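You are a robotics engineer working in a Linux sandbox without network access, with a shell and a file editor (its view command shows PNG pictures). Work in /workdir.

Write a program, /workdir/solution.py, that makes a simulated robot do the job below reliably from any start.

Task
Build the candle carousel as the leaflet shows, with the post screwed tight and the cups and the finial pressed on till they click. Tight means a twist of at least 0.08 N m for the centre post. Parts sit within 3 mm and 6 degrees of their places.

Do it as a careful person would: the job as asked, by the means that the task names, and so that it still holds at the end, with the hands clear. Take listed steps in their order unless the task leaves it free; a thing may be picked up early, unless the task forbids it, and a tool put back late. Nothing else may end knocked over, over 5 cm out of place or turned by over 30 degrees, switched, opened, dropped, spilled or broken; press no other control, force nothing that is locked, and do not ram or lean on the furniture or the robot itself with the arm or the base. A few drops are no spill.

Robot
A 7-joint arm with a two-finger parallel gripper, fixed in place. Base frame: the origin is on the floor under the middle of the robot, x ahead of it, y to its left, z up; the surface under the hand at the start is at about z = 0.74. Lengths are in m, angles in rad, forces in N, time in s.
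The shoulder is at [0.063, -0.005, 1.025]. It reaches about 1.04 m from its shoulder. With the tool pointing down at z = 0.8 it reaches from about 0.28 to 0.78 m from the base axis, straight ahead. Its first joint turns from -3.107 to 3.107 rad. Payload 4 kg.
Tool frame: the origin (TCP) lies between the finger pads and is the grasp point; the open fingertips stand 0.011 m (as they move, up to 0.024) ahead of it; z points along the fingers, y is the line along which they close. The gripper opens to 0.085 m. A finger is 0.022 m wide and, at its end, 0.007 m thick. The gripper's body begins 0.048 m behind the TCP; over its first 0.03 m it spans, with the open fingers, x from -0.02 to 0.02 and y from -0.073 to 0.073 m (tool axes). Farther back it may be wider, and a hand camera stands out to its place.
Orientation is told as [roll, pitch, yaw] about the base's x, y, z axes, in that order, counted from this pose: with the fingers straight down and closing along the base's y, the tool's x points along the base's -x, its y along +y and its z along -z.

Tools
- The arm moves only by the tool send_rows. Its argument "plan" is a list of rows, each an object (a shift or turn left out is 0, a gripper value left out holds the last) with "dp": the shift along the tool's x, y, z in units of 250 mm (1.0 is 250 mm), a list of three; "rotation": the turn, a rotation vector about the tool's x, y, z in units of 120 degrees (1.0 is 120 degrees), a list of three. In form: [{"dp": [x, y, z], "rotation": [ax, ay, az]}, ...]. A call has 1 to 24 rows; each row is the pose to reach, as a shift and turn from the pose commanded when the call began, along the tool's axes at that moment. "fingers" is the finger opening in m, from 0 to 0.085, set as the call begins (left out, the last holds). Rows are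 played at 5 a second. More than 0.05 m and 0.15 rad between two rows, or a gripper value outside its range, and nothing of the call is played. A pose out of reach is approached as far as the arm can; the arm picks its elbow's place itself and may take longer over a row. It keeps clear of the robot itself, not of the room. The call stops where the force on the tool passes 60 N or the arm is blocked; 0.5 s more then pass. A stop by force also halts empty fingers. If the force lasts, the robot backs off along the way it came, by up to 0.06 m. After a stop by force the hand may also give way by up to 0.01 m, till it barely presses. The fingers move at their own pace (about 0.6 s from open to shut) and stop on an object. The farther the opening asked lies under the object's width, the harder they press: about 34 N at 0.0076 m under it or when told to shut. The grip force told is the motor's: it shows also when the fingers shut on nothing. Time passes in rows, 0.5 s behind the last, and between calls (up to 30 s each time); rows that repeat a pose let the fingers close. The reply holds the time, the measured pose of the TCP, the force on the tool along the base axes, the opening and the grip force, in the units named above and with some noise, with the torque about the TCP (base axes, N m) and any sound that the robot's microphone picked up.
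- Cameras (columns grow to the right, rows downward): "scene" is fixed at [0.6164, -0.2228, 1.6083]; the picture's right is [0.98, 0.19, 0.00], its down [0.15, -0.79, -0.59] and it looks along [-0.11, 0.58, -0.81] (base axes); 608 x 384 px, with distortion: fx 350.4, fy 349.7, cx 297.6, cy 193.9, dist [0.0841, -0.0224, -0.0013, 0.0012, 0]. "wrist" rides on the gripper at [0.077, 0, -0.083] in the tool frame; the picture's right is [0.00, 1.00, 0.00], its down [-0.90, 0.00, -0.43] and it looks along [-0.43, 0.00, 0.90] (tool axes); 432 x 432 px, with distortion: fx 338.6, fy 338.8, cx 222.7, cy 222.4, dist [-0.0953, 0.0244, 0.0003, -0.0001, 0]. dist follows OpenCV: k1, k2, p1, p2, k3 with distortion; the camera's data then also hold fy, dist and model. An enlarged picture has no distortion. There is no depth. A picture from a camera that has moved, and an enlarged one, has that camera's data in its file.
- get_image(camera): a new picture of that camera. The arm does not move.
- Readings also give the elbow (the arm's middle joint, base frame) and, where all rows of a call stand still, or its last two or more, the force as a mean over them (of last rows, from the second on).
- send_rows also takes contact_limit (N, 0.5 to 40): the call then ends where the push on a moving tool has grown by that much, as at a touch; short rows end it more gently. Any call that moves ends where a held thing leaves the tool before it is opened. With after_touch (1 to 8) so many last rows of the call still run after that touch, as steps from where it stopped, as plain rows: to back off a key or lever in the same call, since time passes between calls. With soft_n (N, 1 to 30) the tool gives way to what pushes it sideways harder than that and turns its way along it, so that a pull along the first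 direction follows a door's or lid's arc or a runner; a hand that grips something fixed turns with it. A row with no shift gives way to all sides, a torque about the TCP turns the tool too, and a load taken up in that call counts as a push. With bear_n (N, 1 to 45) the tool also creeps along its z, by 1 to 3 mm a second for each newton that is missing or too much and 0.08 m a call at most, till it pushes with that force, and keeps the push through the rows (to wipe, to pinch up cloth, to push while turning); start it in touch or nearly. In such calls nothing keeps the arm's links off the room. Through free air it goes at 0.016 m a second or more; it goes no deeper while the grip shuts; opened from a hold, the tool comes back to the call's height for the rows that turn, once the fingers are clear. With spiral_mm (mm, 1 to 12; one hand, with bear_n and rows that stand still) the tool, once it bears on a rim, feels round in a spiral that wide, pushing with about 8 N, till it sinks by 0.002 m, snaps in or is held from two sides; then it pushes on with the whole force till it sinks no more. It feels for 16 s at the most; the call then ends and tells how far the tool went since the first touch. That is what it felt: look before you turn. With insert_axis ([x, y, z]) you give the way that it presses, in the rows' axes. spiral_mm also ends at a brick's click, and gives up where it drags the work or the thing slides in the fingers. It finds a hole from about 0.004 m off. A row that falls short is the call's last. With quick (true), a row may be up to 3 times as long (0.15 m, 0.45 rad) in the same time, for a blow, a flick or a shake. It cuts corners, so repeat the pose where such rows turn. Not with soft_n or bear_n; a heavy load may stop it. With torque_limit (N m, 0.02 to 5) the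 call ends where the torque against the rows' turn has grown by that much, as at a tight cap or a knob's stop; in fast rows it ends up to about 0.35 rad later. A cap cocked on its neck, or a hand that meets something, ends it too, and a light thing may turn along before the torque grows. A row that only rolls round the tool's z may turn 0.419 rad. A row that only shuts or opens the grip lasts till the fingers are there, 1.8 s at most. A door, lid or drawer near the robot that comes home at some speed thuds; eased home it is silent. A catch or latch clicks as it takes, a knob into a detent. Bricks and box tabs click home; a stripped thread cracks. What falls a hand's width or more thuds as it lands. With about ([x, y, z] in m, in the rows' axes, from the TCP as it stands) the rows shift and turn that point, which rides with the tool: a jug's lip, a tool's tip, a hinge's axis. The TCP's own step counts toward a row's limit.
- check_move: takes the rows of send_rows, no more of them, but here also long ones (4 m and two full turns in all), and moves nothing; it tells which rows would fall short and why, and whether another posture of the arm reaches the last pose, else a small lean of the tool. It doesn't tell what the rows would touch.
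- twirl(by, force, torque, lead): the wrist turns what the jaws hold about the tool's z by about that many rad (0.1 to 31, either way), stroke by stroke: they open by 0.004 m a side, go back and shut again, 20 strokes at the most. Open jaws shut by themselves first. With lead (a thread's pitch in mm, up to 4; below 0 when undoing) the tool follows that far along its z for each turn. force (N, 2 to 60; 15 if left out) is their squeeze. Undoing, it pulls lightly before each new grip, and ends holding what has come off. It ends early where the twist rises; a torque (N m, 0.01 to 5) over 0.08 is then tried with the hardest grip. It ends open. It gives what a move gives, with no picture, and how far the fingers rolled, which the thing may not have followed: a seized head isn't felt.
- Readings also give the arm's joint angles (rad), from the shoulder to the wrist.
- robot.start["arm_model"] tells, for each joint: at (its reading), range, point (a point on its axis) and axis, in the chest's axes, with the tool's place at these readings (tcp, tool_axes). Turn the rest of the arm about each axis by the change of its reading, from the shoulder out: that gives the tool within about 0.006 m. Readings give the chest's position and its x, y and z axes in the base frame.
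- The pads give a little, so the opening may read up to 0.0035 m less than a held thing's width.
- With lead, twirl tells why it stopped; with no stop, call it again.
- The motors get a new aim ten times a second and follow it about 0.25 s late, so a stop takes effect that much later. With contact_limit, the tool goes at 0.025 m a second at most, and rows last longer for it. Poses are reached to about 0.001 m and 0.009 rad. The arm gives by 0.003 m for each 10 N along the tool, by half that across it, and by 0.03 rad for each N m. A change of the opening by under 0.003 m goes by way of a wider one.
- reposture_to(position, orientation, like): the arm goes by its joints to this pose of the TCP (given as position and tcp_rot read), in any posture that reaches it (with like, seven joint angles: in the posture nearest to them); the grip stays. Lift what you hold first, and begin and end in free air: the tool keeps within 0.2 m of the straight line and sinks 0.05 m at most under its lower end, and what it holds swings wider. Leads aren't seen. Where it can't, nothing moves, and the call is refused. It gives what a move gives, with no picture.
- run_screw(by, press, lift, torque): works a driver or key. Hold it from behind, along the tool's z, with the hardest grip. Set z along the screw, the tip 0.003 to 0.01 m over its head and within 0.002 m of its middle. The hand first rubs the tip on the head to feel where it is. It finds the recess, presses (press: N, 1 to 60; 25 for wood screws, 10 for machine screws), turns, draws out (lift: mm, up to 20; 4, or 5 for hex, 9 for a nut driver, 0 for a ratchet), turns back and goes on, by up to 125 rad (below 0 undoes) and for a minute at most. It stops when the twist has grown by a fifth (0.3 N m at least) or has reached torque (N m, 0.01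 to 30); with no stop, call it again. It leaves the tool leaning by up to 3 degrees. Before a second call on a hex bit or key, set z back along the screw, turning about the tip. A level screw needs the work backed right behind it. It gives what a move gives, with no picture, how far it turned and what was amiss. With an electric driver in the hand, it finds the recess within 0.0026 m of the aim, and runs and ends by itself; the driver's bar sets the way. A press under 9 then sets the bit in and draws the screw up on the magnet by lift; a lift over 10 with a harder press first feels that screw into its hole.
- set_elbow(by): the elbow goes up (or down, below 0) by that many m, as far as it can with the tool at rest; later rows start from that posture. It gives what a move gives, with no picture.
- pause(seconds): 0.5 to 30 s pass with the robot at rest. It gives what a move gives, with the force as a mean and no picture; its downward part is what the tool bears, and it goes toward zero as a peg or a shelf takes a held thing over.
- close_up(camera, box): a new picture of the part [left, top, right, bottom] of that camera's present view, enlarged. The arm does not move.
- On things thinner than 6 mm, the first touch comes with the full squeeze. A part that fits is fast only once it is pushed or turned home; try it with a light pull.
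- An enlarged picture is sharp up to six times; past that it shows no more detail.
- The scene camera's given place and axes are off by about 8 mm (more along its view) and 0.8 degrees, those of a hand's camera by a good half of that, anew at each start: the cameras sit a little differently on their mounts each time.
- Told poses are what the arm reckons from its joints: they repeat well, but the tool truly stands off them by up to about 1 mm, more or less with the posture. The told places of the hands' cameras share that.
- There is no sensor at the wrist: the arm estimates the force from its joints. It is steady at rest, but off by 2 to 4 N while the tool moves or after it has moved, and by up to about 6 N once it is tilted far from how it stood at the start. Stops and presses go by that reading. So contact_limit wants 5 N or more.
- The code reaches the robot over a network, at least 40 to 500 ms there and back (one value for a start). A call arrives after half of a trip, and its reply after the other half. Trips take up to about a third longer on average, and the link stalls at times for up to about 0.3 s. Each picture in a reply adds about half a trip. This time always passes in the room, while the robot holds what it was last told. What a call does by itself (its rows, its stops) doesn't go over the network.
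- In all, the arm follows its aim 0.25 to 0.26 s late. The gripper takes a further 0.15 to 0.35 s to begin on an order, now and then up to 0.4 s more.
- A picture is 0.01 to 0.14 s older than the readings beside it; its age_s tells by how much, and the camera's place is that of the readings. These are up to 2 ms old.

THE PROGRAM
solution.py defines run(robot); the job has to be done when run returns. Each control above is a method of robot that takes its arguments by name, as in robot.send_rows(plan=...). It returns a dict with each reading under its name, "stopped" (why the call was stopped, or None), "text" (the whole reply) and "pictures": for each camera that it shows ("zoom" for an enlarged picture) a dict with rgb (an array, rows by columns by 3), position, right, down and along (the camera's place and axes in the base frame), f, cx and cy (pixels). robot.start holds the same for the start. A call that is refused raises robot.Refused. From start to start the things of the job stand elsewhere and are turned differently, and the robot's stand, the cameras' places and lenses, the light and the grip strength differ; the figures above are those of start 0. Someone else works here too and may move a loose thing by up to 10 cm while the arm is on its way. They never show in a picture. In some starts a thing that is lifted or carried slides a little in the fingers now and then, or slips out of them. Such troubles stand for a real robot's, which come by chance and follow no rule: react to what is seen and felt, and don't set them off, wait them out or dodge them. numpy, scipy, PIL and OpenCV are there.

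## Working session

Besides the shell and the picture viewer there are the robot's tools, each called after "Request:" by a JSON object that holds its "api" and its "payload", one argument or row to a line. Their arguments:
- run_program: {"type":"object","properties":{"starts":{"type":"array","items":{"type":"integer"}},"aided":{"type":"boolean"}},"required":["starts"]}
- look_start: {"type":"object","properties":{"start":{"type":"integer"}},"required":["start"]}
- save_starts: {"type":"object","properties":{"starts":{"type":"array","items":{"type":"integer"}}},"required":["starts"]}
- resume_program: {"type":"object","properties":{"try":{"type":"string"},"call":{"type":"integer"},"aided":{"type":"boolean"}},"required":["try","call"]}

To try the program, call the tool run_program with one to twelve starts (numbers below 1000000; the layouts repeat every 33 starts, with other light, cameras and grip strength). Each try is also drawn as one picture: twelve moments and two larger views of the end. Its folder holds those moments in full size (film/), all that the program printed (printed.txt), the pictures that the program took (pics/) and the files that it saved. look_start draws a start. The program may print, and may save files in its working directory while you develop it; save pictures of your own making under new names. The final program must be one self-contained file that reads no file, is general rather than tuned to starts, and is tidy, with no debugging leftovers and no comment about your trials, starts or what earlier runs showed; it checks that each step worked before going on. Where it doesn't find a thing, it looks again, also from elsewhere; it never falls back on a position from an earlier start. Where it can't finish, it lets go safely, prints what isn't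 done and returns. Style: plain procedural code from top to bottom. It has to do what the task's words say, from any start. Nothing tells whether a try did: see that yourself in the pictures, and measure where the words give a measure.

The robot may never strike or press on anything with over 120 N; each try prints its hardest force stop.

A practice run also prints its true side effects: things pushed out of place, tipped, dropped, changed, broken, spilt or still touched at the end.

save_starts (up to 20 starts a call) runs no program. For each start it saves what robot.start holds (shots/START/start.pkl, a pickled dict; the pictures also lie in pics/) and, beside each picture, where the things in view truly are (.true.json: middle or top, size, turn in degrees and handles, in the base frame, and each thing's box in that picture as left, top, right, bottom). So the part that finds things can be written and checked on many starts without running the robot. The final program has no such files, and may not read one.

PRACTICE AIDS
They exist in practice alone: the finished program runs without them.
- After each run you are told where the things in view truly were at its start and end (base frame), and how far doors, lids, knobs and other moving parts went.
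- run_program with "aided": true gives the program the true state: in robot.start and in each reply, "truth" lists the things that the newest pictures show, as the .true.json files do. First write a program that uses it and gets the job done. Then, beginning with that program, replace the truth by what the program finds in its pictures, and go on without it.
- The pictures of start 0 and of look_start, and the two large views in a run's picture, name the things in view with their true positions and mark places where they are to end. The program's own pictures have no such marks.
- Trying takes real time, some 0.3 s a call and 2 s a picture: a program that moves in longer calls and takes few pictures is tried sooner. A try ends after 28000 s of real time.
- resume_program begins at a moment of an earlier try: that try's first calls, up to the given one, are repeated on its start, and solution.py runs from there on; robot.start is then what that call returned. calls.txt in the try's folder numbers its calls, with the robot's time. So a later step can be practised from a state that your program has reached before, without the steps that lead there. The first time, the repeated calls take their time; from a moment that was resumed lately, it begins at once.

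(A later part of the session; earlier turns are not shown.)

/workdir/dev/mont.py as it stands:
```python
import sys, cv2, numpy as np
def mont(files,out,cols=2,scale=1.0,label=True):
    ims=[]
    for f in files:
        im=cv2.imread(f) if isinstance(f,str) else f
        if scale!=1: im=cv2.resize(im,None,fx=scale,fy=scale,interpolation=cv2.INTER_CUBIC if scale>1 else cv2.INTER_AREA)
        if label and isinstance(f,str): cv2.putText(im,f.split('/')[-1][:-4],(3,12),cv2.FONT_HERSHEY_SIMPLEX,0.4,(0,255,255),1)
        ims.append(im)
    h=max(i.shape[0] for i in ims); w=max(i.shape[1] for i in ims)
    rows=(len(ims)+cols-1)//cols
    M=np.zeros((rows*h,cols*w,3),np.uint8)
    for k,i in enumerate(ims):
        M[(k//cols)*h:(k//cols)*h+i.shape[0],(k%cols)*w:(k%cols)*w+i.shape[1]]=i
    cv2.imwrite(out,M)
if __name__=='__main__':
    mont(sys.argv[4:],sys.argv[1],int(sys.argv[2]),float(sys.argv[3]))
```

```bash
cd /workdir; cat dev/src/4_survey.py dev/src/6_main.py
```

```text
# ---------------------------------------------------------------- surveying

def built(kind):
    return [thing for thing in world['built'] if thing['kind'] == kind]


def held_part(*pose):
    """The part in the hand, if any, as it stands in the room."""
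    return [carried(world['held'], *(pose or (world['p'], world['R'])))] if world['held'] else []


def cover_of(grid, views):
    """For each table point: 0 if it is hidden, 1 if it is bare, 2 if something unknown covers it."""
    seen, bare = False, False
    for view in views:
        blocked = view['fingers'].copy()
        for thing in all_but(None):
            margin = (0.002 if fallen(thing) else 0.006) / pixel_size(view, thing['p'])
            blocked |= grow(silhouette(thing, view, thing['kind']), min(margin, 30) + 1)
        if world['leaflet']:
            blocked |= paint(view, [leaflet_face(2, 2)]) > 0
        seen |= lookup(~blocked, project(view, grid))
        bare |= lookup(view['colours']['table'] & ~blocked, project(view, grid))
    return seen * np.where(bare, 1, 2)


def note_cover(views):
    cover = cover_of(table_grid(), views)
    world['cover'][cover > 0] = cover[cover > 0]


def table_bearings():
    """The range of bearings in which the scene camera shows table within reach."""
    grid = table_grid().reshape(-1, 3)
    view = make_view(world['first pictures']['scene'])
    grid = grid[lookup(view['colours']['table'], project(view, grid)) & (np.abs(apart(grid.T, SHOULDER) - 0.6) < 0.2)]
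    return np.percentile(bearing(grid.T), (14, 86)) if len(grid) > 500 else (-0.7, 1.3)


def missing():
    kinds = [thing['kind'] for thing in all_but(None) + held_part()]
    return [kind for kind, part in PARTS.items() for _ in range(part['count'] - kinds.count(kind))]


def go_and_look(pose, *ball):
    travel(*pose, **({} if world['held'] else {'fingers': WIDE_OPEN}))
    return look(*ball)


def views_round(point, radius, distance):
    """Pictures of a place from three sides, each taken only when it is asked for."""
    side = np.sign(world['reading']['joint angles'][6] + 1e-6)
    for roll in (1.9, 0, -1.9):
        yield go_and_look(viewpoint(point, bearing(point) + side * roll, -0.1, distance), point, radius)


def survey():
    """Looks over the table for the loose parts, from more places as long as one is missing."""
    low, high = table_bearings()
    views = []
    for radius, height, tilt, wider, count in ((0.5, 0.41, 0.55, 0, 3), (0.4, 0.36, 0.3, 0.3, 4),
                                               (0.58, 0.36, 0.65, 0.15, 5)):
        fresh = [view for foot in built('foot') if wider for view in views_round(foot['p'], 0.2, height)]
        angles = np.linspace(low - wider, high + wider, count)
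        for angle in angles[::1 if bearing(world['p']) < angles.mean() else -1]:
            p = SHOULDER * (1, 1, 0) + radius * level(angle) + (TABLE + height) * UP
            fresh.append(go_and_look((p, hand_axes(angle, tilt))))
        views += fresh
        world['leaflet'] = find_leaflet(views) or world['leaflet']
        find_more(fresh)
        note_cover(views)
        dev_survey(fresh, low, high)  #D
        if not missing():
            break


def examine(thing):
    """Measures from three sides how a part lies, and what stands close round it."""
    size = size_of(thing['kind'])
    views = list(views_round(middle_of(thing), size + 0.04, 0.18 + size))
    fit = locate(thing, views)
    dev_show('examined', views, [fit] * 3, thing)  #D
    if fit['match'] < 0.45 or fit['score'] < 0.4:
        world['empty spots'].append(thing['p'])
        raise Mishap(f'the {thing["kind"]} is not where it was')
    thing.update(fit)
    x, y = np.mgrid[-0.08:0.08:0.003, -0.08:0.08:0.003] + middle_of(thing)[:2, None, None]
    grid = np.dstack([x, y, np.full_like(x, TABLE)])
    covered = cv2.morphologyEx((cover_of(grid, views) == 2).astype(np.uint8), cv2.MORPH_OPEN, np.ones((3, 3)))
    thing['beside'] = grid[covered > 0]
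    note_cover(views)


def refit_level(guesses, view, others):
    """The best fit of a thing that can only have moved level."""
    return best_fit(guesses, [view], [0.003, 0.003, 0.0001, 0.001, 0.001, 0.02], others=others + held_part())


def find_carousel():
    """Looks whether the foot stands where it was; if not, finds it and moves what is built on it along."""
    foot = built('foot')[0]
    old, yaw = foot['p'], yaw_of(foot['R'])
    for view in views_round(old, 0.2, 0.36):
        fit = refit_level([foot], view, all_but(foot))
        dev_show('carousel', [view], [fit], foot)  #D
        if fit['match'] > 0.6 and apart(fit['p'], old) < 0.003 and built('cup'):
            return
        for fit in find('foot', view, held_part(), standing_poses('foot')):
            new, spoke = np.r_[fit['p'][:2], old[2]], fit['R'][:, 0]
            if built('cup'):
                cups = [new_thing('cup', at) for at in new + circle(PEG_CIRCLE, PARTS['cup']['seat'], 72)]
                spoke = refit_level(cups, view, [])['p'] - new
            twist = turn(UP * wrap(np.arctan2(spoke[1], spoke[0]) - yaw, THIRD))
            for thing in world['built']:
                thing.update(p=new + twist @ (thing['p'] - old), R=twist @ thing['R'])
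            dev_show('refound', [view], [foot])  #D
            return
    raise Mishap('the foot is not to be seen')


def solve_lens(views, fits):
    """Sets the camera's error so that all views agree on the foot; gives the foot and the worst misfit."""
    sights = [in_hand(fit, view['p'], view['R']) for fit, view in zip(fits, views)]
    arm_error = np.diag([0.00025] * 3 + [0.002] * 3) ** 2
    weights = [np.linalg.inv(np.linalg.cholesky(fit['spread'] + arm_error)) for fit in fits]

    def misfits(x):
        world['lens error'] = x[:6]
        rows = [x[:6] / ([0.005] * 3 + [0.01] * 3), [(x[8] - TABLE) / 0.0005]]
        for view, sight, weight in zip(map(corrected, views), sights, weights):
            seen = carried(sight, view['p'], view['R'])
            twist = np.cross(UP, seen['R'][:, 2]) + UP * wrap(yaw_of(seen['R']) - x[9], THIRD)
            rows.append(weight @ np.r_[seen['p'] - x[6:9], twist])
        return np.concatenate(rows)

    x = least_squares(misfits, np.r_[world['lens error'], fits[-1]['p'], yaw_of(fits[-1]['R'])], x_scale=0.001).x
    return new_thing('foot', x[6:9], turn(UP * x[9])), np.abs(misfits(x)).max()


def calibrate():
    """Looks at the foot from all sides to learn how the hand camera sits on its mount."""
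    if 'foot' in missing():
        raise Mishap('the foot is not to be seen')
    foot = next(thing for thing in world['loose'] if thing['kind'] == 'foot')
    side = np.sign(world['reading']['joint angles'][6] + 1e-6)
    views, fits = [], []
    for roll, tilt, distance in ((0, 0.6, 0.3), (1.1, -0.1, 0.22), (2.3, 0.1, 0.32), (-0.3, -0.15, 0.2),
                                 (-1.2, 0.1, 0.32), (-2.3, 0, 0.21)):
        pose = viewpoint(foot['p'], bearing(foot['p']) + side * roll, tilt, distance)
        view = go_and_look(pose, middle_of(foot), 0.105)
        guess = slide_onto(foot, view, colour_evidence('foot', view, []), 70)
        if guess['score'] < 0.3 or apart(guess['p'], foot['p']) > 0.03:
            raise Mishap('the foot is not where it was')
        views.append(view)
        fits.append(dict(guess, R=turn(UP * peg_yaw(guess, view))))
    for reach in (0.008, 0.003, 0.003):
        fits = [refine(fit, [view], [0.01, 0.01, 0.01, 0.01, 0.01, 0.1], reach=reach, others=all_but(foot))
                for fit, view in zip(fits, views)]
        fit, misfit = solve_lens(views, fits)
        fits = [fit] * len(views)
        dev_log('lens', world['lens error'] * 1e3, 'misfit', misfit, dev_thing(fit))  #D
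    if misfit > 8:
        world['lens error'] = np.zeros(6)
        raise Mishap('the views of the foot disagree')
    world.update(loose=all_but(foot), built=[dict(fit, slot=0)])


# ---------------------------------------------------------------- the job

def steps_left():
    return [(kind, slot) for kind in ORDER for slot in range(PARTS[kind]['count'])
            if slot not in [thing['slot'] for thing in built(kind)]]


def search_seats():
    """Looks whether a part has come to rest on an open seat; one that does not sit right counts as loose."""
    steps = steps_left()
    for kind, slot in [step for step in steps if step[0] == steps[0][0]]:
        seat = seat_of(kind, slot)
        fit = seen_on(seat, views_of(seat), 0.01)
        holds = kind in ('tealight', 'fan', 'drop') or world['fast'] and (kind, slot) == steps[0]
        if fit and holds and fit['p'][2] < seat['p'][2] + (0.007 if kind == 'drop' else 0.0025):
            world['built'].append(seat)
        elif fit:
            world['loose'].append(dict(fit, sure=False))


def take_stock():
    """Lifts the hand clear and finds out where everything stands."""
    if not world['held']:
        set_fingers(float(np.clip(world['reading']['width'], 0.02, WIDE_OPEN)))
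    lift(max(TABLE + 0.3 - world['p'][2], 0.03), 0.03)
    right_wrist()
    raise_elbow()
    if world['built']:
        find_carousel()
    if built('fan'):
        find_fan()
    if world['held']:
        return
    world['loose'] = []
    if world['built']:
        search_seats()
    survey()
    if not world['built']:
        calibrate()
    if not built('post'):
        draw_foot_near()


def inspect():
    """Looks the finished carousel over; the highest drop is hung anew if the fan stands askew or tipped."""
    for _ in range(3):
        find_fan()
        fits = []
        for thing in built('drop') + built('finial') + built('tealight'):
            fits.append(seen_on(thing, views_of(thing)))
            if not fits[-1]:
                world.update(built=[other for other in world['built'] if other is not thing], fast=True)
                raise Mishap(f'a {thing["kind"]} has left its place')
        fan = built('fan')[0]
        askew = abs(wrap(yaw_of(fan['R']) - yaw_of(seat_of('fan', 0)['R']), THIRD))
        dev_log('FINAL', np.degrees(askew), np.degrees(slant_of(fan['R'])))  #D
        if askew < 0.03 and slant_of(fan['R']) < 0.022:
            return
        drop, fit = min(zip(built('drop'), fits), key=lambda pair: pair[0]['p'] @ fan['R'][:, 2])
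        world.update(built=[other for other in world['built'] if other is not drop], loose=[fit])
        build_in('drop', drop['slot'])


def withdraw():
    """Leaves the hand empty and clear of everything."""
    try:
        if world['held']:
            set_down()
    except (Mishap, world['robot'].Refused) as mishap:
        print(f'While setting the part down: {mishap}')
    lift(max(TABLE + 0.33 - world['p'][2], 0.02), 0.03)


def run(robot):
    world.clear()
    world.update({'robot': robot, 'first pictures': robot.start['pictures'], 'skins': {}, 'lens error': np.zeros(6),
                  'leaflet': None, 'cover': np.zeros(table_grid().shape[:2], int),
                  'built': [], 'loose': [], 'empty spots': [], 'held': None, 'fast': False})
    world['reading error'] = robot.start['position'] - tool_pose(make_view(robot.start['pictures']['wrist']))[0]
    note(robot.start)
    work(robot)  #D
def work(robot):  #D
    problem, setbacks = None, []
    while setbacks.count(steps_left()) < TRIES_PER_STEP:
        try:
            if isinstance(problem, BadGrip) and world['held']:
                set_down()
            take_stock()
            for kind, slot in steps_left():
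                dev_step(kind, slot)  #D
                build_in(kind, slot)
            dev_step('end', 0)  #D
            inspect()
            problem = None
            break
        except (Mishap, robot.Refused) as mishap:
            print(f'Trying again: {mishap}')
            problem = mishap
            setbacks.append(steps_left())
            dev_save('mishap', look(), [])  #D
    withdraw()
    if problem:
        left = ', '.join(f'{kind} {slot + 1}' for kind, slot in steps_left()) or 'the last check'
        print(f'Not done: {left}; {problem}.')
    else:
        print('The carousel is built.')
```

```bash
cd /workdir; sed -n 1,340p dev/src/5_build.py
```

```text
# ---------------------------------------------------------------- picking up

def seat_of(kind, slot):
    """A part as it is to sit on what has been built so far."""
    foot = built('foot')[0]
    p, R = foot['p'], turn(UP * (yaw_of(foot['R']) + THIRD / 2))
    if kind == 'cup':
        p = p + foot['R'] @ level(slot * THIRD) * PEG_CIRCLE
    elif kind == 'tealight':
        p = built('cup')[slot]['p']
    elif kind in ('finial', 'drop'):
        fan = built('fan')[0]
        p = fan['p'] + fan['R'] @ (0.042 * UP if kind == 'finial' else RING_CIRCLE * level(slot * THIRD) + 0.01 * UP)
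    return dict(new_thing(kind, (p[0], p[1], foot['p'][2] + PARTS[kind]['seat']), R), slot=slot)


def rating(p, R, opening, points, back=0.06 * UP, spare=0.0):
    """How good a pose is to come to from a place farther back: room for the hand, and a wrist far from its stops."""
    roll = max(abs(wrist_roll(at, R, spare)) for at in (p, p + back))
    if roll > 2.6 - 8 * spare or p[2] + hand_corners(R, opening)[2:, ..., 2].min() < TABLE + 0.012:
        return -1.0
    places = [*np.linspace(p, p + back, 2 + int(np.linalg.norm(back) / 0.035)), p + back + 0.05 * UP]
    room = min(clearance(at, R, opening, points) for at in places)
    change = abs(wrap(heading_of(R) - heading_of(world['R'])))
    return min(room, 0.016) - 0.1 * (room < 0.0005) - 0.0005 * roll - 0.0007 * change


def best_placing(held, slot, spare=0.0):
    """The best tool pose that has a held part on its seat, as (rating, p, R)."""
    seat, part = seat_of(held['kind'], slot), PARTS[held['kind']]
    points = obstacles()
    distance = apart(points.T, seat['p'])
    points = points[(distance > part['width'] / 2 + 0.005) & (distance < 0.45)]
    count = 3 if held['kind'] == 'fan' else 24
    poses = [turn(UP * k * 2 * np.pi / count) @ seat['R'] @ held['R'].T for k in range(count)]
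    poses = [(seat['p'] - R @ held['p'], R) for R in poses]
    return max(((rating(p, R, part['gape'], points, (part['travel'] + 0.02) * UP, spare), p, R) for p, R in poses),
               key=lambda choice: choice[0])


def surroundings(thing):
    """Points on what the hand has to keep clear of at a loose part."""
    points = [obstacles(thing)]
    if floor_of(thing) < TABLE + 0.004:
        unknown = np.vstack([clutter(0), thing.get('beside', np.zeros((0, 3)))])
        points += [unknown + 0.012 * UP, unknown + 0.034 * UP]
    points = np.vstack(points)
    distance = apart(points.T, thing['p'])
    own = 0 if fallen(thing) else PARTS[thing['kind']]['width'] / 2 + 0.006
    return points[(distance > own) & (distance < 0.4) & (points[:, 2] > floor_of(thing) + 0.003)]


def new_grip(p, R, back, width, gape, merit, direct=True):
    """A way to take a part: back is the way off with it, and direct tells that it can be built in so."""
    return dict(p=p, R=R, back=back, width=width, gape=gape, merit=merit, direct=direct)


def way_up(thing):
    """The direction from which the hand comes onto a standing part."""
    return thing['R'][:, 2] if slant_of(thing['R']) > 0.1 else UP


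def grip_pose(thing, heading, tilt):
    """The tool pose that takes a standing part, its axis running across the pads from their low corner."""
    part, R = PARTS[thing['kind']], shortest_turn(UP, way_up(thing)) @ hand_axes(heading, tilt)
    aside = np.clip(-0.015 * tilt, -0.006, 0.006)
    height = part['tips'] + (0.011 - abs(aside)) * abs(np.sin(tilt))
    return point_on(thing, height) - R @ (aside, 0, fingertip(part['width'])), R


def standing_grips(thing, slot, points):
    """Grips on a standing part from which it can be built in; the hand is tilted only if it has to be."""
    part, best = PARTS[thing['kind']], -1.0
    for tilt in (0, 0.15, 0.3, 0.45, 0.6, -0.2, 0.75):
        penalty = abs(tilt) * (0.04 if thing['kind'] == 'post' else 0.012)
        if best > 0.012 - penalty:
            continue
        poses = [grip_pose(thing, heading_of(world['R']) + k * np.pi / 12, tilt) for k in range(24)]
        choices = [(rating(p, R, part['gape'], points), p, R) for p, R in poses]
        for merit, p, R in sorted(choices, key=lambda choice: -choice[0])[:8 if thing['kind'] == 'fan' else 1]:
            merit = min(merit, best_placing(in_hand(thing, p, R), slot, 0.013)[0]) - penalty
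            best = max(best, merit)
            yield new_grip(p, R, 0.04 * way_up(thing), part['width'], part['gape'], merit)


def low_place(thing, R, height, width):
    """The TCP that has a point of a lying part's axis best on the pads, and how firm that is.

    The fingertips keep off what the part lies on and, as far as they can, off its lower end.
    """
    aside, depth = np.mgrid[-0.007:0.0071:0.001, 0.002:0.012:0.0005].reshape(2, -1)
    places = point_on(thing, height) - np.c_[aside, 0 * aside, fingertip(width) - depth] @ R.T
    tips = places[:, None] + hand_corners(R, width)[0].reshape(-1, 3)
    over_floor = tips[..., 2].min(1) - max(floor_of(thing), TABLE) - 0.0012
    over_end = ((tips - thing['p']) @ thing['R'][:, 2]).min(1) - (0.048 if thing['kind'] == 'drop' else 0.001)
    firmness = np.minimum(np.minimum(depth, 0.011 - np.abs(aside)), 0.006) + 10 * np.minimum(over_floor, 0)
    best = np.argmax(firmness + (0.2 if thing['kind'] == 'drop' else 1) * np.minimum(over_end, 0))
    return places[best], firmness[best]


def pinch_on(thing, p, R):
    """The height on a part's axis at which a tool pose has the pads."""
    return (p + 0.016 * R[:, 2] - thing['p']) @ thing['R'][:, 2]


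def cant_of(held):
    """The hand's tilt at which a part in it stands upright."""
    return np.arctan2(held['R'][0, 2], -held['R'][2, 2])


def resting_tilts(held, spare=0.0):
    """The hand's tilts at which the part in it would rest on the table, as (its quarter turns from upright, tilt)."""
    kind, lying = held['kind'], PARTS[held['kind']]['lying']
    if abs(held['R'][1, 2]) > 0.5:
        return [(1, 0.0)]
    slants = [(0, 0)] * (kind != 'drop') + [(1, lying), (1, -lying)] + [(2, np.pi)] * (kind in ('cup', 'tealight'))
    tilts = [(turns, wrap(cant_of(held) + slant)) for turns, slant in slants]
    return [(turns, tilt) for turns, tilt in tilts if -0.86 + spare < tilt < 1.1 - spare]


def fallen_grips(thing, slot, points):
    """Grips on a part that has fallen over: best such as get it upright, else such as turn or move it."""
    kind, part, axis = thing['kind'], PARTS[thing['kind']], thing['R'][:, 2]
    holds = [(0, height, width) for height, width in part['holds']]
    if part['height'] < 0.07 and abs(axis[2]) < 0.2:
        holds.append((np.pi / 2, part['height'] / 2, part['height']))
    headings = np.arctan2(axis[1], axis[0]) + np.arange(0, 6.2, np.pi / 6 if axis[2] < -0.99 else np.pi)
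    tall = points[points[:, 2] > TABLE + 0.06]
    for number, (across, height, width) in enumerate(holds):
        for R in (hand_axes(heading + across, tilt) for heading in headings for tilt in np.linspace(-0.7, 1, 11)):
            p, firmness = low_place(thing, R, height, width)
            overhung = rating(p, R, width + 0.012, tall, 0.1 * UP) < 0
            back = -0.11 * R[:, 2] if overhung else 0.04 * UP
            if overhung and rating(p, R, width + 0.012, tall, back) < 0:
                continue
            merit = min(rating(p, R, width + 0.012, points, back), 0.008) + 2 * firmness - 0.003 * number
            held = in_hand(thing, p, R)
            direct = (number == 0 and abs(cant_of(held)) < (1.3 if kind == 'drop' else 0.3)
                      and best_placing(held, slot, 0.013)[0] > 0)
            turns, tilt = (0, cant_of(held)) if direct else min(resting_tilts(held, 0.1), default=(4, 0))
            merit -= 0.02 * max(turns, number > 0) + 0.004 * abs(tilt)
            yield new_grip(p, R, back, width, width + 0.012, merit, direct)


def best_grip(thing, slot):
    grips = (fallen_grips if fallen(thing) else standing_grips)(thing, slot, surroundings(thing))
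    return max(grips, key=lambda grip: grip['merit'], default=dict(merit=-1.0))


def come_over(thing, slot, height):
    """Brings the open hand to a height over a part, set for the best grip, and gives that grip."""
    grip = best_grip(thing, slot)
    if grip['merit'] < -0.5:
        raise Mishap(f'the {thing["kind"]} is out of reach')
    p, R, way = grip['p'], grip['R'], unit(grip['back'])
    dev_log('  grip', grip['merit'], 'roll', wrist_roll(p, R), 'tilt', np.arcsin(R[2, 0]), grip['width'], grip['direct'], grip['back'])  #D
    over = p + way * ((surface(thing) @ way).max() - ((p + hand_corners(R, grip['gape'])[0]) @ way).min())
    if height > 0.03:
        travel(over + height * way, R, fingers=grip['gape'])
        return grip
    if not lined_up(over, R) or fallen(thing):
        travel(over + grip['back'], R, fingers=grip['gape'])
    move(*leaned(over + height * way, R, over + height * way), contact_limit=12)
    return grip


def remeasure(thing, view, slack, rise=0.00005):
    """A part's fit near where it was, at the same height unless it may rise."""
    sway = 0.02 if floor_of(thing) > TABLE + 0.004 or slant_of(thing['R']) > 0.02 else 0.002
    return refine(thing, [view], [slack, slack, rise, sway, sway, 0.05], pivot=PARTS[thing['kind']]['tips'],
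                  reach=0.0015 + slack / 2, others=all_but(thing))


def still_there(thing, slot):
    """Looks from well above whether a standing part is where it was."""
    come_over(thing, slot, 0.063)
    view = look()
    poses = [(thing['p'][2] - TABLE, R) for R in attitudes(thing['kind'], [0])]
    found = [fit for fit in find(thing['kind'], view, all_but(thing), poses) if apart(fit['p'], thing['p']) < 0.02]
    found += [fit for fit in [remeasure(thing, view, 0.003)] if fit['match'] > 0.8]
    dev_show('wide', [view], found[:1], thing)  #D
    if found:
        thing.update(found[0])
        note_cover([view])
    return bool(found)


def reach_round(thing, grip):
    """Measures a part from close by and brings the open fingers round it; tells whether that worked."""
    view = look(middle_of(thing), size_of(thing['kind']) + 0.008)
    fit = remeasure(thing, view, 0.003)
    free = remeasure(fit, view, 0.003, 0.01)
    dev_show('near', [view], [fit], thing)  #D
    dev_log('  free z', (free['p'][2] - fit['p'][2]) * 1e3, thing['kind'])  #D
    if fit['match'] < 0.55 or free['p'][2] - fit['p'][2] > 0.003 or free['match'] > fit['match'] + 0.25:
        return False
    pinch = pinch_on(thing, grip['p'], grip['R'])
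    p, R, way = grip['p'] + point_on(fit, pinch) - point_on(thing, pinch), grip['R'], unit(grip['back'])
    thing.update(fit)
    over = way * ((world['p'] - p) @ way - 0.004)
    move(p + over, R)
    centre_over(p + over)
    shift(way * ((p - world['aim'][0]) @ way), 0.005, contact_limit=9)
    arrived = (world['p'] - p) @ way < 0.0025
    if not arrived and 'beside' in thing:
        dev_log('PRINT bump', (world['p'] - p) @ way)  #D
        rake(thing)
    return arrived


def rake(thing):
    """Draws a part away from what it lies against, with the finger that has come down on that."""
    points, across = surroundings(thing), unit(world['R'][:, 1] * (1, 1, 0))
    points = points[points[:, 2] < TABLE + 0.06]
    way = max((across, -across), key=lambda way: apart(points.T, middle_of(thing) + 0.02 * way).min(initial=1.0))
    shift(0.003 * UP)
    shift(0.022 * way, 0.003, contact_limit=9)


def close_on(thing, width, gape):
    """Shuts the fingers on a part and measures how it sits in them; tells whether they have it."""
    if not -0.004 < set_fingers(width - 0.006 if thing['kind'] == 'tealight' else 0.0) - width < 0.002:
        set_fingers(gape)
        return False
    view = look(middle_of(thing), size_of(thing['kind']) + 0.006)
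    fit = remeasure(thing, view, 0.001)
    dev_show('gripped', [view], [fit], thing)  #D
    world['loose'] = [other for other in world['loose'] if other is not thing]
    held = in_hand(fit if fit['match'] > 0.5 else thing, world['p'], world['R'])
    world['held'] = dict(new_thing(held['kind'], held['p'], held['R']), width=width, gape=gape, home=thing)
    dev_log('  held', world['held']['p'] * 1e3, world['held']['R'][:, 2])  #D
    return True


def free_spots():
    """The roomiest places on the table that are handy to reach."""
    bare = (world['cover'] == 1).astype(np.uint8)
    spots = table_grid()[::4, ::4].reshape(-1, 3)
    room = 0.01 * cv2.distanceTransform(bare, cv2.DIST_L2, 3)[::4, ::4].ravel()
    handy = np.abs(apart(spots.T, SHOULDER) - 0.5) < 0.14
    points = obstacles()
    merits = [min(free, apart(points.T, spot).min(), 0.11) - 0.04 * apart(spot, world['p'])
              for spot, free in zip(spots[handy], room[handy])]
    return spots[handy][np.argsort(merits)[-8:]]


def resting_places(held):
    """Ways to set a held part down, as (rating, p, R): upright if it can be, else laid ready for a new grip."""
    home = held['home']
    places = [(spot, turns, tilt) for spot in free_spots() for turns, tilt in resting_tilts(held)]
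    if slant_of(home['R']) < 0.1:
        places.append((np.r_[home['p'][:2], floor_of(home)], 0, cant_of(held)))
    for spot, turns, tilt in places:
        points = surroundings(new_thing(held['kind'], spot))
        for R in (hand_axes(k * np.pi / 6, tilt) for k in range(12)):
            part = carried(held, np.zeros(3), R)
            p = spot - np.r_[middle_of(part)[:2], floor_of(part)]
            merit = rating(p, R, held['gape'], points) - 0.04 * turns
            if turns == 1 and merit > -0.5:
                heading = np.arctan2(part['R'][1, 2], part['R'][0, 2])
                merit += max(-0.02, *(rating(spot + 0.012 * UP - 0.018 * axes[:, 2], axes, held['gape'], points,
                                             0.1 * UP, 0.03)
                                      for axes in (hand_axes(heading, -0.7), hand_axes(heading + np.pi, 1.0))))
            yield merit, p, R


def set_down():
    """Sets the held part down gently, and gives it as a loose thing."""
    merit, p, R = max(resting_places(world['held']), key=lambda choice: choice[0], default=(-1, None, None))
    dev_log('PRINT set down', merit, p, R is not None and np.arcsin(R[2, 0]))  #D
    if merit < -0.5:
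        R = world['held']['home']['R'] @ world['held']['R'].T
        p = world['held']['home']['p'] - R @ world['held']['p']
    travel(p + 0.04 * UP, R)
    before = floor_of(held_part()[0])
    measure_held()
    centre_over(p)
    shift((p[2] - world['aim'][0][2] + before - floor_of(held_part()[0])) * UP, 0.003, contact_limit=7)
    part = let_go()
    thing = dict(new_thing(part['kind'], part['p'], part['R']), sure=False)
    world['loose'].append(thing)
    lift(surface(thing)[:, 2].max() + 0.05 - world['p'][2])
    return thing


def take(thing, slot):
    """Grips and lifts a part, looking at it on the way; gives the grip, or None if that did not work."""
    if slant_of(thing['R']) <= 0.1 and not still_there(thing, slot):
        return None
    grip = come_over(thing, slot, 0.008)
    taken = reach_round(thing, grip) and close_on(thing, grip['width'], grip['gape'])
    shift(grip['back'], 0.01 if floor_of(thing) > TABLE + 0.004 else 0.02)
    return grip if taken else None


def fetch(kind, slot):
    """Takes a part of the kind; one that has fallen over is set down handily first, if need be."""
    things = [thing for thing in world['loose'] if thing['kind'] == kind]
    if not things:
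        world['empty spots'] = []
        raise Mishap(f'no {kind} is to be seen')
    thing = max(things, key=lambda thing: best_grip(thing, slot)['merit'] if thing['sure'] else 1)
    for _ in range(8):
        if not thing['sure']:
            examine(thing)
        grip = take(thing, slot)
        if grip is None:
            thing['sure'] = False
        elif grip['direct']:
            world['empty spots'] = []
            return
        else:
            measure_held()
            thing = set_down()
    raise Mishap(f'the {kind} cannot be taken')


# ---------------------------------------------------------------- building in

def measure_held():
    """Looks how the part sits in the fingers now, and tells whether it could be made out.

    One picture tells its distance poorly, so a small shift is taken for a slide straight down.
    """
    part = held_part()[0]
    kind, pivot = part['kind'], pinch_on(part, world['p'], world['R'])
    view = look(middle_of(part) - 0.004 * UP, size_of(kind) + 0.014)
    axes, reach = hand_axes(heading_of(world['R']), 0), max(0.002, size_of(kind) / 15)
    guesses = [nudged(part, -down * UP, swing * axes[:, 1], pivot)
               for swing in (0, -0.15, 0.15, -0.3, 0.3) for down in (0, 0.004, 0.008, 0.013, -0.005)]
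    fit = best_fit(guesses, [view], [0.003, 0.0003, 0.005, 0.01, 0.1, 0.1], axes, pivot, reach)
    dev_show('in hand', [view], [fit], part)  #D
    aside = (point_on(fit, pivot) - point_on(part, pivot)) * (1, 1, 0)
    if np.linalg.norm(aside) < (0.003 if kind == 'post' else 0.002):
        fit = dict(refine(nudged(fit, -aside), [view], [1e-6, 0.0003, 0.005, 0.01, 0.1, 0.1], axes, pivot, 0.002),
                   match=fit['match'])
        dev_show('locked', [view], [fit], part)  #D
    twist = np.linalg.norm(turn_vector(part['R'].T @ fit['R'])) if kind == 'fan' else slant_of(part['R'].T @ fit['R'])
    if fit['match'] > 0.45 and (np.linalg.norm(fit['p'] - part['p']) > 0.001 or twist > 0.035):
        world['held'] = in_hand(fit, world['p'], world['R'])
```

```bash
cd /workdir; sed -n 340,641p dev/src/5_build.py; cat dev/slip.py dev/s.sh dev/build.py
```

```text
        world['held'] = in_hand(fit, world['p'], world['R'])
        dev_slid(fit, part, pivot)  #D
    return fit['match'] > 0.45


def fit_fan(view, fan, sway):
    return refine(fan, [view], [0.0005, 0.0005, 0.0002, sway, sway, 0.2], pivot=0.0205, reach=0.005,
                  others=built('finial') + built('drop') + held_part())


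def set_fan(p, R):
    """Notes the fan's pose, and moves the finial and the hung drops along."""
    built('fan')[0].update(p=p, R=R)
    for thing in built('finial') + built('drop'):
        thing.update(seat_of(thing['kind'], thing['slot']))


def find_fan():
    """Looks from above which way the fan stands on its needle, and in which rings the drops hang."""
    fan = built('fan')[0]
    for view in views_round(fan['p'], 0.12, 0.26):
        brass, teal = colour_evidence('fan', view, held_part()), colour_evidence('drop', view, held_part())
        guesses = [dict(fan, R=turn(UP * yaw)) for yaw in np.radians(np.arange(0, 120, 5))]
        guesses = sorted(guesses, key=lambda guess: -best_overlap(guess, view, brass, 0)[0])[:4]
        fit = max((fit_fan(view, guess, 0.05) for guess in guesses), key=lambda fit: fit['match'])
        dev_show('find fan', [view], [fit], fan)  #D
        if fit['match'] > 0.6:
            scores = []
            for k in range(3):
                set_fan(fit['p'], fit['R'] @ turn(UP * k * THIRD))
                scores.append(sum(best_overlap(drop, view, teal, 8)[0] for drop in built('drop')))
            set_fan(fit['p'], fit['R'] @ turn(UP * np.argmax(scores) * THIRD))
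            return
    raise Mishap('the fan is not to be seen on its needle')


def measure_fan():
    """Looks how the fan has turned and tipped on its needle."""
    fan = built('fan')[0]
    view = look(fan['p'], 0.11)
    guesses = [nudged(fan, twist=UP * yaw) for yaw in (0, -0.08, 0.08)]
    fit = max((fit_fan(view, guess, 0.05) for guess in guesses), key=lambda fit: fit['match'])
    dev_show('fan', [view], [fit], fan)  #D
    if fit['match'] > 0.6:
        set_fan(fit['p'], fit['R'])
    else:
        find_fan()


def measure_seat(kind, slot):
    """Looks at the part that the held one is to sit on."""
    if kind in ('finial', 'drop'):
        measure_fan()
        return
    base = built('cup')[slot] if kind == 'tealight' else built('foot')[0]
    view = look(middle_of(base), size_of(base['kind']) + 0.015)
    guesses = [base] + [nudged(base, 0.004 * level(k * np.pi / 3)) for k in range(6) if kind == 'tealight']
    fit = refit_level(guesses, view, all_but(base))
    dev_show('seat', [view], [fit], base)  #D
    if fit['match'] < 0.45:
        raise Mishap('the carousel is not where it was')
    base.update(p=np.r_[fit['p'][:2], base['p'][2]], R=turn(UP * yaw_of(fit['R'])))


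def hover(kind, slot, height):
    """Brings the held part to a height over its first touch with the seat."""
    merit, p, R = best_placing(world['held'], slot)
    dev_log('  placing', merit, 'roll', wrist_roll(p, R), 'tilt', np.arcsin(R[2, 0]))  #D
    if merit < -0.5:
        raise BadGrip(f'the {kind} cannot be built in as it is held')
    p = p + PARTS[kind]['travel'] * UP
    if height > 0.03 or not lined_up(p, R):
        travel(p + 0.04 * UP, R)
    if height < 0.03:
        move(p + height * UP, R, 0.015)


def line_up(kind, slot):
    """Brings the held part just over its seat, looking at both on the way down, and gives the seat."""
    for height in (0.04, 0.010):
        hover(kind, slot, height)
        if not measure_held():
            raise BadGrip(f'the {kind} has shifted too far in the fingers')
        measure_seat(kind, slot)
    hover(kind, slot, 0.004)
    seat = seat_of(kind, slot)
    centre_over(seat['p'], world['held']['p'])
    return seat


def gap_over(seat):
    return held_part()[0]['p'][2] - seat['p'][2]


def lower(seat, beyond, limit, step=0.002):
    """Lowers the held part toward a little beyond its seat, till the force rises by the limit."""
    reading = shift(-(gap_over(seat) + beyond) * UP, step, contact_limit=limit)
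    dev_log('  lowered: gap', gap_over(seat) * 1e3, 'off', (held_part()[0]['p'] - seat['p'])[:2] * 1e3, 'F', reading['ft_force'])  #D
    return reading


def feel_in(force):
    """Lets the arm feel round for the hole."""
    down = (-UP @ world['aim'][1]).tolist()
    return play([world['aim']] * 2, bear_n=force, spiral_mm=3, insert_axis=down)


def let_go():
    """Opens the fingers round the held part, and gives the part as it stood."""
    part = held_part()[0]
    world['held'] = None
    set_fingers(part['gape'])
    return part


def press_on(seat, search):
    """Presses a cup or the finial on till it clicks."""
    lower(seat, 0.006, 15, 0.001)
    if search and not world['fast'] and gap_over(seat) > 0.005:
        shift(0.010 * UP)
        feel_in(16)
    if seat['kind'] == 'finial' and not world['fast'] and gap_over(seat) < 0.005:
        lower(seat, 0.005, 10, 0.001)
    return world['fast'] or seat['kind'] == 'cup' and gap_over(seat) < 0.005


def press_home(seat):
    """Presses on a cup's floor with the shut fingertips, which also sets it level."""
    R = world['aim'][1]
    tips = np.array([np.clip(-0.03 * R[2, 0], -0.005, 0.005), 0, fingertip(0.0)])
    p = seat['p'] + 0.016 * UP - R @ tips
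    set_fingers(0.0)
    move(p + 0.012 * UP, R, 0.015)
    shift(-0.03 * UP, 0.0015, contact_limit=22)
    if not world['fast']:
        shift(-0.01 * UP, 0.001, contact_limit=12)
    dev_log('  thumb', (world['p'] - p) * 1e3, world['reading']['ft_force'], world['fast'])  #D
    lift(0.06, fingers=0.025)
    set_fingers(PARTS['cup']['gape'])
    if not world['fast']:
        raise Mishap('the cup does not click')


def set_in(seat, search):
    """Lowers a tealight into its cup, or the fan onto the needle."""
    lower(seat, 0.001, 6)
    if 0.002 < gap_over(seat) < PARTS[seat['kind']]['travel'] - 0.003:
        lower(seat, 0.001, 8)
    elif search and gap_over(seat) > 0.002:
        feel_in(9)
    return gap_over(seat) < 0.003


def hang_in(seat, _search):
    """Lowers a drop into its ring, and steers the ring to midway between two tealights."""
    for depth in (0.0, 0.022):
        if depth and shift(-depth * UP, 0.003, contact_limit=6)['stopped']:
            return False
        view = look(seat['p'] + 0.045 * UP, 0.04)
        fit = fit_fan(view, built('fan')[0], 0.02)
        dev_show('ring', [view], [fit], built('fan')[0])  #D
        if fit['match'] < 0.45:
            return False
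        set_fan(fit['p'], fit['R'])
        seat = seat_of('drop', seat['slot'])
        dev_log('  ring off', (held_part()[0]['p'] - seat['p'])[:2] * 1e3)  #D
        if apart(held_part()[0]['p'], seat['p']) > 0.003:
            return False
        centre_over(seat['p'], world['held']['p'])
    steer_fan()
    tips = world['p'][2] + hand_corners(world['R'], PARTS['drop']['gape'])[0, ..., 2].min()
    short = np.clip(PARTS['drop']['travel'] - (tips - held_part()[0]['p'][2]), 0, 0.008)
    lower(seat, -short, 6, 0.003)
    return gap_over(seat) < short + 0.003


def steer_fan():
    """Turns the fan, by the drop that is held in one of its rings, to stand as the leaflet shows."""
    wanted = seat_of('fan', 0)
    spoke = (held_part()[0]['p'] - wanted['p']) * (1, 1, 0)
    angle = wrap(yaw_of(wanted['R']) - np.arctan2(spoke[1], spoke[0]), THIRD)
    dev_log('  steer', np.degrees(angle))  #D
    if abs(angle) > 0.015:
        p, R = world['aim']
        shares = np.linspace(0, 1, 3 + int(abs(angle) / 0.04))[1:]
        play([(p + turn(UP * angle * s) @ spoke - spoke, R) for s in shares], contact_limit=8)
        fan = built('fan')[0]
        set_fan(fan['p'], turn(UP * angle) @ fan['R'])


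def screw_in(seat, search):
    """Stands the post on the stud, takes it along the tool's axis if it is not, and screws it tight."""
    lower(seat, 0.0, 6)
    if search and gap_over(seat) > 0.007:
        feel_in(9)
    if gap_over(seat) > 0.007:
        return False
    held = world['held']
    if np.hypot(*held['p'][:2]) > 0.0015 or held['R'][2, 2] > -np.cos(0.02):
        regrip_post(seat)
    for _ in range(6):
        reading = note(world['robot'].twirl(by=31, force=15, torque=0.12, lead=1.0))
        if 'torque asked' in (reading['stopped'] or ''):
            world['fast'] = True
            return True
    let_go()
    raise Mishap('the post does not come tight')


def regrip_post(seat):
    """Lets the post stand on the stud and takes it again, along the tool's axis."""
    post = let_go()
    heading = heading_of(world['R'])
    move(*grip_pose(seat, heading, 0), contact_limit=9)
    view = look(middle_of(post), 0.08)
    fit = refine(post, [view], [0.0003, 0.0003, 0.001, 0.1, 0.1, 0.01], pivot=0.004, reach=0.008)
    dev_show('standing post', [view], [fit], post)  #D
    p, R = grip_pose(dict(seat, p=np.r_[seat['p'][:2], fit['p'][2]]), heading, 0)
    move(p, R)
    centre_over(p)
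    if not close_on(fit, post['width'], post['gape']):
        raise Mishap('the fingers missed the post')


def seen_on(seat, views, highest=0.003):
    """The part as the first of the views shows it on its seat, or None if none of them does."""
    kind = seat['kind']
    guesses = [nudged(seat, height * UP) for height in (0, -0.002, 0.002, -0.005, 0.005, 0.008)]
    others = [thing for thing in world['built'] if thing is not seat]
    sag = 0.007 if kind == 'drop' else 0.003
    for view in views:
        fit = best_fit(guesses, [view], [0.002, 0.002, 0.002, 0.03, 0.03, 0.1], reach=max(0.002, size_of(kind) / 15),
                       others=others)
        fit['score'] = best_overlap(fit, view, colour_evidence(kind, view, []), 0)[0]
        dev_show('seated', [view], [fit], seat)  #D
        if (fit['match'] > 0.6 and fit['score'] > 0.15 and apart(middle_of(fit), seat['p']) < 0.003
                and -sag < fit['p'][2] - seat['p'][2] < max(sag, highest)):
            return fit
    return None


def views_of(thing):
    """Pictures of a thing: from here, then from other sides, each taken only when it is asked for."""
    size = size_of(thing['kind'])
    yield look(middle_of(thing), size + 0.012)
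    yield from views_round(middle_of(thing), size + 0.012, 0.18 + size)


def check_seated(seat):
    """Looks whether a part sits, and then counts it as built."""
    fit = seen_on(seat, views_of(seat), 0.0015 if seat['kind'] in ('post', 'cup') else 0.0025)
    if not fit or slant_of(fit['R']) > 0.1:
        raise Mishap(f'the {seat["kind"]} does not sit in its place')
    world['built'].append(dict(seat, R=fit['R']) if seat['kind'] == 'fan' else seat)


def build_in(kind, slot):
    """Fetches a part, puts it in its place and checks that it sits."""
    world['fast'] = False
    if not world['held']:
        fetch(kind, slot)
    part = PARTS[kind]
    put_in = {'post': screw_in, 'cup': press_on, 'finial': press_on, 'drop': hang_in}.get(kind, set_in)
    for attempt in range(4):
        seat = line_up(kind, slot)
        world['fast'] = False
        if put_in(seat, attempt > 0):
            break
        dev_log('PRINT retry', kind)  #D
        shift((part['travel'] + 0.02 - gap_over(seat)) * UP, 0.005)
    else:
        raise BadGrip(f'the {kind} does not go in')
    if kind == 'fan':
        seat['R'] = held_part()[0]['R']
    let_go()
    lift(part['height'] - part['tips'] + 0.03)
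    if kind == 'cup':
        press_home(seat)
    check_seated(seat_of(kind, slot) if kind == 'drop' else seat)


def draw_foot_near():
    """Slides the foot a little toward the robot, by a peg, if the post could not be screwed in upright."""
    foot = built('foot')[0]
    excess = apart(foot['p'], SHOULDER) - 0.675
    if excess < 0.01:
        return
    inward = bearing(foot['p']) + np.pi
    points = obstacles(foot)
    ways = [level(inward + angle) * min(excess / np.cos(angle), 0.045) for angle in (0, 0.3, -0.3, 0.6, -0.6)]
    way = max(ways, key=lambda way: min(apart(points.T, foot['p'] + way).min(), 0.105))
    spokes = [foot['R'] @ level(slot * THIRD) for slot in range(3)]
    p = foot['p'] + PEG_CIRCLE * max(spokes, key=lambda spoke: spoke @ way) + (0.017 + fingertip(0.008)) * UP
    R = hand_axes(bearing(p) + np.pi / 2, 0)
    travel(p + 0.04 * UP, R, fingers=0.03)
    move(p + 0.012 * UP, R)
    if not move(p, R, 0.003, contact_limit=9)['stopped'] and set_fingers(0.0) > 0.004:
        shift(way, 0.004)
        foot['p'] = foot['p'] + way
    set_fingers(0.03)
    shift(0.04 * UP)
    find_carousel()
# practice only: lets go of each kind of part once while it is carried
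SLIP_KINDS=['post','cup','tealight','fan','finial','drop','drop']
_play=play
def play(poses, **options):
    held=world['held']
    if held and held['kind'] in SLIP_KINDS and len(poses)>5 and not options and apart(poses[0][0],poses[-1][0])>0.08 and not held['home'].get('beside',np.zeros(0)).ndim==2:
        rng=np.random.default_rng(int(world['reading']['clock']*1000))
        SLIP_KINDS.remove(held['kind'])
        k=int(rng.integers(1,len(poses)-2))
        _play(poses[:k]); world['held']=None
        dev_log('PRINT FORCED SLIP',held['kind'],k,len(poses))
        _play(poses[k:k+4],fingers=held['width']+0.012)
        world['held']=held; lose_part()
    return _play(poses, **options)
#!/bin/bash
for d in runs/$(printf %03d $1)_start${2:-*}; do echo "== $d"; grep -E "PRINT|SLID|NOT|>>" $d/log.txt | grep -v -E ">> heard: snap w|row [0-9]+: touch w|touch \| heard: snap w|snap \| stopped in row [0-9]+: touch|fingers rolled|arm can: row 1 w|N w 0|slipped out|heard: thud" | sed -E 's/ sc [0-9.]+ / /; s/np.float64//; s/ q \[.*//; s/Trying again: //' | cut -c1-230; done
import sys,glob,re
mode=sys.argv[1] if len(sys.argv)>1 else 'dev'
s='\n\n\n'.join(open(f).read().strip('\n') for f in sorted(glob.glob('dev/src/*.py')))+'\n'
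if mode=='final': s=''.join(l for l in s.splitlines(True) if not l.rstrip().endswith('#D'))
else: s+='\n\n'+open('dev/devlog.py').read()
for extra in sys.argv[2:]: s+='\n'+open(extra).read()
open('solution.py','w').write(s); compile(s,'solution.py','exec'); print(len(s.splitlines()),'lines')
```

```bash
cd /workdir; cp -r dev/src dev/src_v19; python3 dev/build.py dev; cat dev/devlog.py; cat dev/off.py dev/ed.py dev/resume.py
```

```text
1955 lines
import pickle, time
np.set_printoptions(precision=2, suppress=True, linewidth=200)
DEV = dict(n=0, calls=0)
def dev_log(*a):
    s=' '.join(f'{x:.4f}' if isinstance(x, float) else str(x) for x in a)
    with open('log.txt','a') as f: f.write(f"[{world['reading']['clock']:.0f} c{DEV['calls']}] {s}\n")
def dev_reading(r):
    extra=[l for l in r['text'].split('\n') if not l.startswith(('clock','position','tcp_rot','ft_force','mean force','wrist_torque','width','grasp_force','joint','elbow','chest'))]
    if extra: dev_log('  >>', ' | '.join(extra).replace("the force on the tool changed by as much as was asked; the commanded pose now lies on the row's line, as far along as the tool got",'touch'), 'w', r['width'], 'g', r['grasp_force'], 'q', np.array(r['joint angles']))
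NAMES=dict(foot='carousel foot',fan='carousel fan',post='centre post',cup='brass cup',tealight='tealight',drop='hanging drop',finial='flame finial')
def dev_thing(t):
    s=f"{t['kind']} {np.round(t['p']*1e3,1)} yaw {np.degrees(yaw_of(t['R'])):.1f} slant {np.degrees(slant_of(t['R'])):.1f} sc {t.get('score',0):.2f} m {t.get('match',0):.2f}"
    T=[x for x in DEV.get('truth') or [] if x['name']==NAMES[t['kind']]]
    if T:
        x=min(T,key=lambda x:np.linalg.norm(x['centre']-middle_of(t))); s+=f" |T d {np.round((middle_of(t)-x['centre'])*1e3,1)} yaw {x['yaw']} tilt {x['tilt']}"
    return s
def dev_draw(view,things):
    im=view['rgb'][:,:,::-1].astype(np.uint8).copy()
    for t in things:
        X,_=visible_edges(t,view,[o for o in all_but(None)+held_part() if o['kind']!=t['kind'] or np.linalg.norm(o['p']-t['p'])>0.02])
        for u in project(view,X@t['R'].T+t['p']): cv2.circle(im,tuple(np.round(u*16).astype(int)),8,(0,255,0),-1,cv2.LINE_AA,4)
    return im
def dev_save(tag,view,things):
    cv2.imwrite(f"v{view['n']:03d}_{tag.replace(' ','_')}.jpg",dev_draw(view,things))
def dev_show(tag,views,fits,before=None):
    for v,f in zip(views,fits):
        dev_save(tag,v,[f]); DEV['truth']=v.get('truth')
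        d='' if before is None else f" moved {np.round((f['p']-before['p'])@hand_axes(heading_of(world['R']),0)*1e3,2)} {np.degrees(slant_of(before['R'].T@f['R'])):.1f}deg"
        dev_log(f"  v{v['n']}",tag,dev_thing(f)+d)
def dev_survey(views,low,high):
    dev_log('survey',low,high,'leaflet',world['leaflet'],'missing',missing())
    DEV['truth']=sum([v.get('truth') or [] for v in views],[])
    for t in world['loose']: dev_log('   ',dev_thing(t))
    for v in views: dev_save('survey',v,all_but(None))
def dev_state(): return {k:v for k,v in world.items() if k not in ('robot','skins','reading','first pictures')}
def dev_step(kind,slot):
    dev_log('STEP',kind,slot,'cpu',time.process_time(),'q',np.array(world['reading']['joint angles']))
    pickle.dump(dev_state(),open(f"state_{DEV['calls']}.pkl",'wb'))
_look=look
def look(*a):
    v=_look(*a); v['n']=DEV['n']; DEV['n']+=1; v['truth']=DEV['last'].get('truth')
    d=dict(DEV['last']['pictures']['zoom']); d.update(tp=world['p'],tR=world['R'],width=world['reading']['width'],truth=v['truth'],state={k:x for k,x in dev_state().items() if k!='cover'})
    d['rgb']=cv2.imencode('.png',d['rgb'])[1]
    pickle.dump(d,open(f"v{v['n']:03d}.pkl",'wb')); return v
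class DevRobot:
    def __init__(s,r): s.r=r; s.start=r.start; s.Refused=r.Refused
    def __getattr__(s,k):
        f=getattr(s.r,k)
        def g(**kw):
            DEV['calls']+=1; DEV['last']=f(**kw); return DEV['last']
        return g
_run=run; _print=print
def print(*a): _print(*a); dev_log('PRINT',*a)
def run(robot):
    pickle.dump(robot.start['pictures'],open('first.pkl','wb')); _run(DevRobot(robot))
def dev_truth(tag,kind,p):
    v=look(p,0.035); T=[x for x in v['truth'] or [] if x['name']==NAMES[kind]]; r=world['reading']
    x=min(T,key=lambda x:np.linalg.norm(x['centre']-p)) if T else None
    dev_save(tag,v,[]); dev_log(tag,'z',world['p'][2],'F',r['ft_force'],'rot',r['tcp_rot'],x and (x['centre'],x['tilt'],x['foot_top_z']))
def dev_slid(fit,part,pivot):
    d=(point_on(fit,pivot)-point_on(part,pivot)); A=hand_axes(heading_of(world['R']),0); r=np.degrees(turn_vector(fit['R']@part['R'].T))
    dev_log('  SLID' if np.linalg.norm(d)>0.002 or np.linalg.norm(r)>3 else '  adj',fit['kind'],d@A*1e3,r@A)
import sys,glob,pickle,json,time; sys.path.insert(0,'dev')
from mont import mont
for f in sorted(glob.glob('dev/src/*.py')): exec(compile(''.join('\n' if l.rstrip().endswith('#D') else l for l in open(f)),f,'exec'))
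np.set_printoptions(precision=4,suppress=True,linewidth=170)
world.update({'skins':{},'lens error':np.zeros(6),'leaflet':None,'built':[],'loose':[],'held':None,'empty spots':[],'bumps':np.zeros((0,3)),'cover':np.zeros(table_grid().shape[:2],int)})
def load(pat):
    out=[pickle.load(open(f,'rb')) for f in sorted(glob.glob(pat))]
    for d in out:
        if d['rgb'].ndim<3: d['rgb']=cv2.imdecode(d['rgb'],1)
    return out
def V(p):
    if 'state' in p: world.update(p['state'])
    return hand_view(p,p['width'])
def pic(run,n): return load(f'runs/{run:03d}_*/v{n:03d}.pkl')[0]
def draw(view,things,others=()):
    im=view['rgb'][:,:,::-1].astype(np.uint8).copy()
    for t in things:
        X,_=visible_edges(t,view,others)
        for u in project(view,X@t['R'].T+t['p']): cv2.circle(im,tuple(np.round(u*16).astype(int)),6,(0,255,0),-1,cv2.LINE_AA,4)
    return im
def show(t): return f"{t['kind']} {t['p']} yaw {np.degrees(yaw_of(t['R'])):.1f} slant {np.degrees(slant_of(t['R'])):.1f} score {t.get('score',0):.2f} match {t.get('match',0):.2f}"
def L(r,s,n): return load(f'runs/{r:03d}_start{s}/v{n:03d}.pkl')[0]
def ST(r,s,c):
    import re
    fs={int(re.search(r'state_(\d+)',f).group(1)):f for f in glob.glob(f'runs/{r:03d}_start{s}/state_*')}
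    world.update(pickle.load(open(fs[max(k for k in fs if k<=c)],'rb')))
def ev3(ev): return np.dstack([ev*255]*3).astype(np.uint8)
H='dev/src/1_head.py'; V='dev/src/2_vision.py'; M='dev/src/3_motion.py'; S='dev/src/4_survey.py'; B='dev/src/5_build.py'
def sub(f,a,b):
    s=open(f).read(); assert s.count(a)==1,(f,a,s.count(a)); open(f,'w').write(s.replace(a,b))
def fn(f,name,new):
    import re
    s=open(f).read(); m=re.search(r'^def %s\(.*?(?=^\S|\Z)'%name,s,re.S|re.M); assert m,name
    m=re.compile(r'^def %s\(.*?\n(?=\n\n\S|\s*\Z)'%name,re.S|re.M).search(s)
    rest=s[m.end():] if new else s[m.end():].lstrip('\n')
    open(f,'w').write(s[:m.start()]+new.lstrip('\n')+rest)
Z='dev/src/6_main.py'
# usage: resume.py statefile(pkl of picture or state) body.py  -> solution.py that loads the state and runs body(robot)
import sys,pickle,base64,zlib,subprocess,re
d=pickle.load(open(sys.argv[1],'rb')); st=d.get('state',d)
n=int(re.search(r'start(\d+)',sys.argv[1]).group(1))
if 'first pictures' not in st:
    import os,glob
    f=(glob.glob(f'runs/*_start{n}/first.pkl')+[''])[0]
    st['first pictures']=pickle.load(open(f,'rb')) if os.path.exists(f) else pickle.load(open(f'shots/{n}/start.pkl','rb'))['pictures']
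blob=base64.b64encode(zlib.compress(pickle.dumps(st))).decode()
open('tmp/res.py','w').write(open(sys.argv[2]).read()+f'''
def run(robot):
    import base64,zlib
    robot=DevRobot(robot)
    world.update({{'robot':robot,'skins':{{}},'cover':np.zeros(table_grid().shape[:2],int)}}); world.update(pickle.loads(zlib.decompress(base64.b64decode("{blob}"))))
    world.pop('aim',None); note(robot.start); body(robot)
''')
subprocess.run(['python3','dev/build.py','dev','tmp/res.py'])
```

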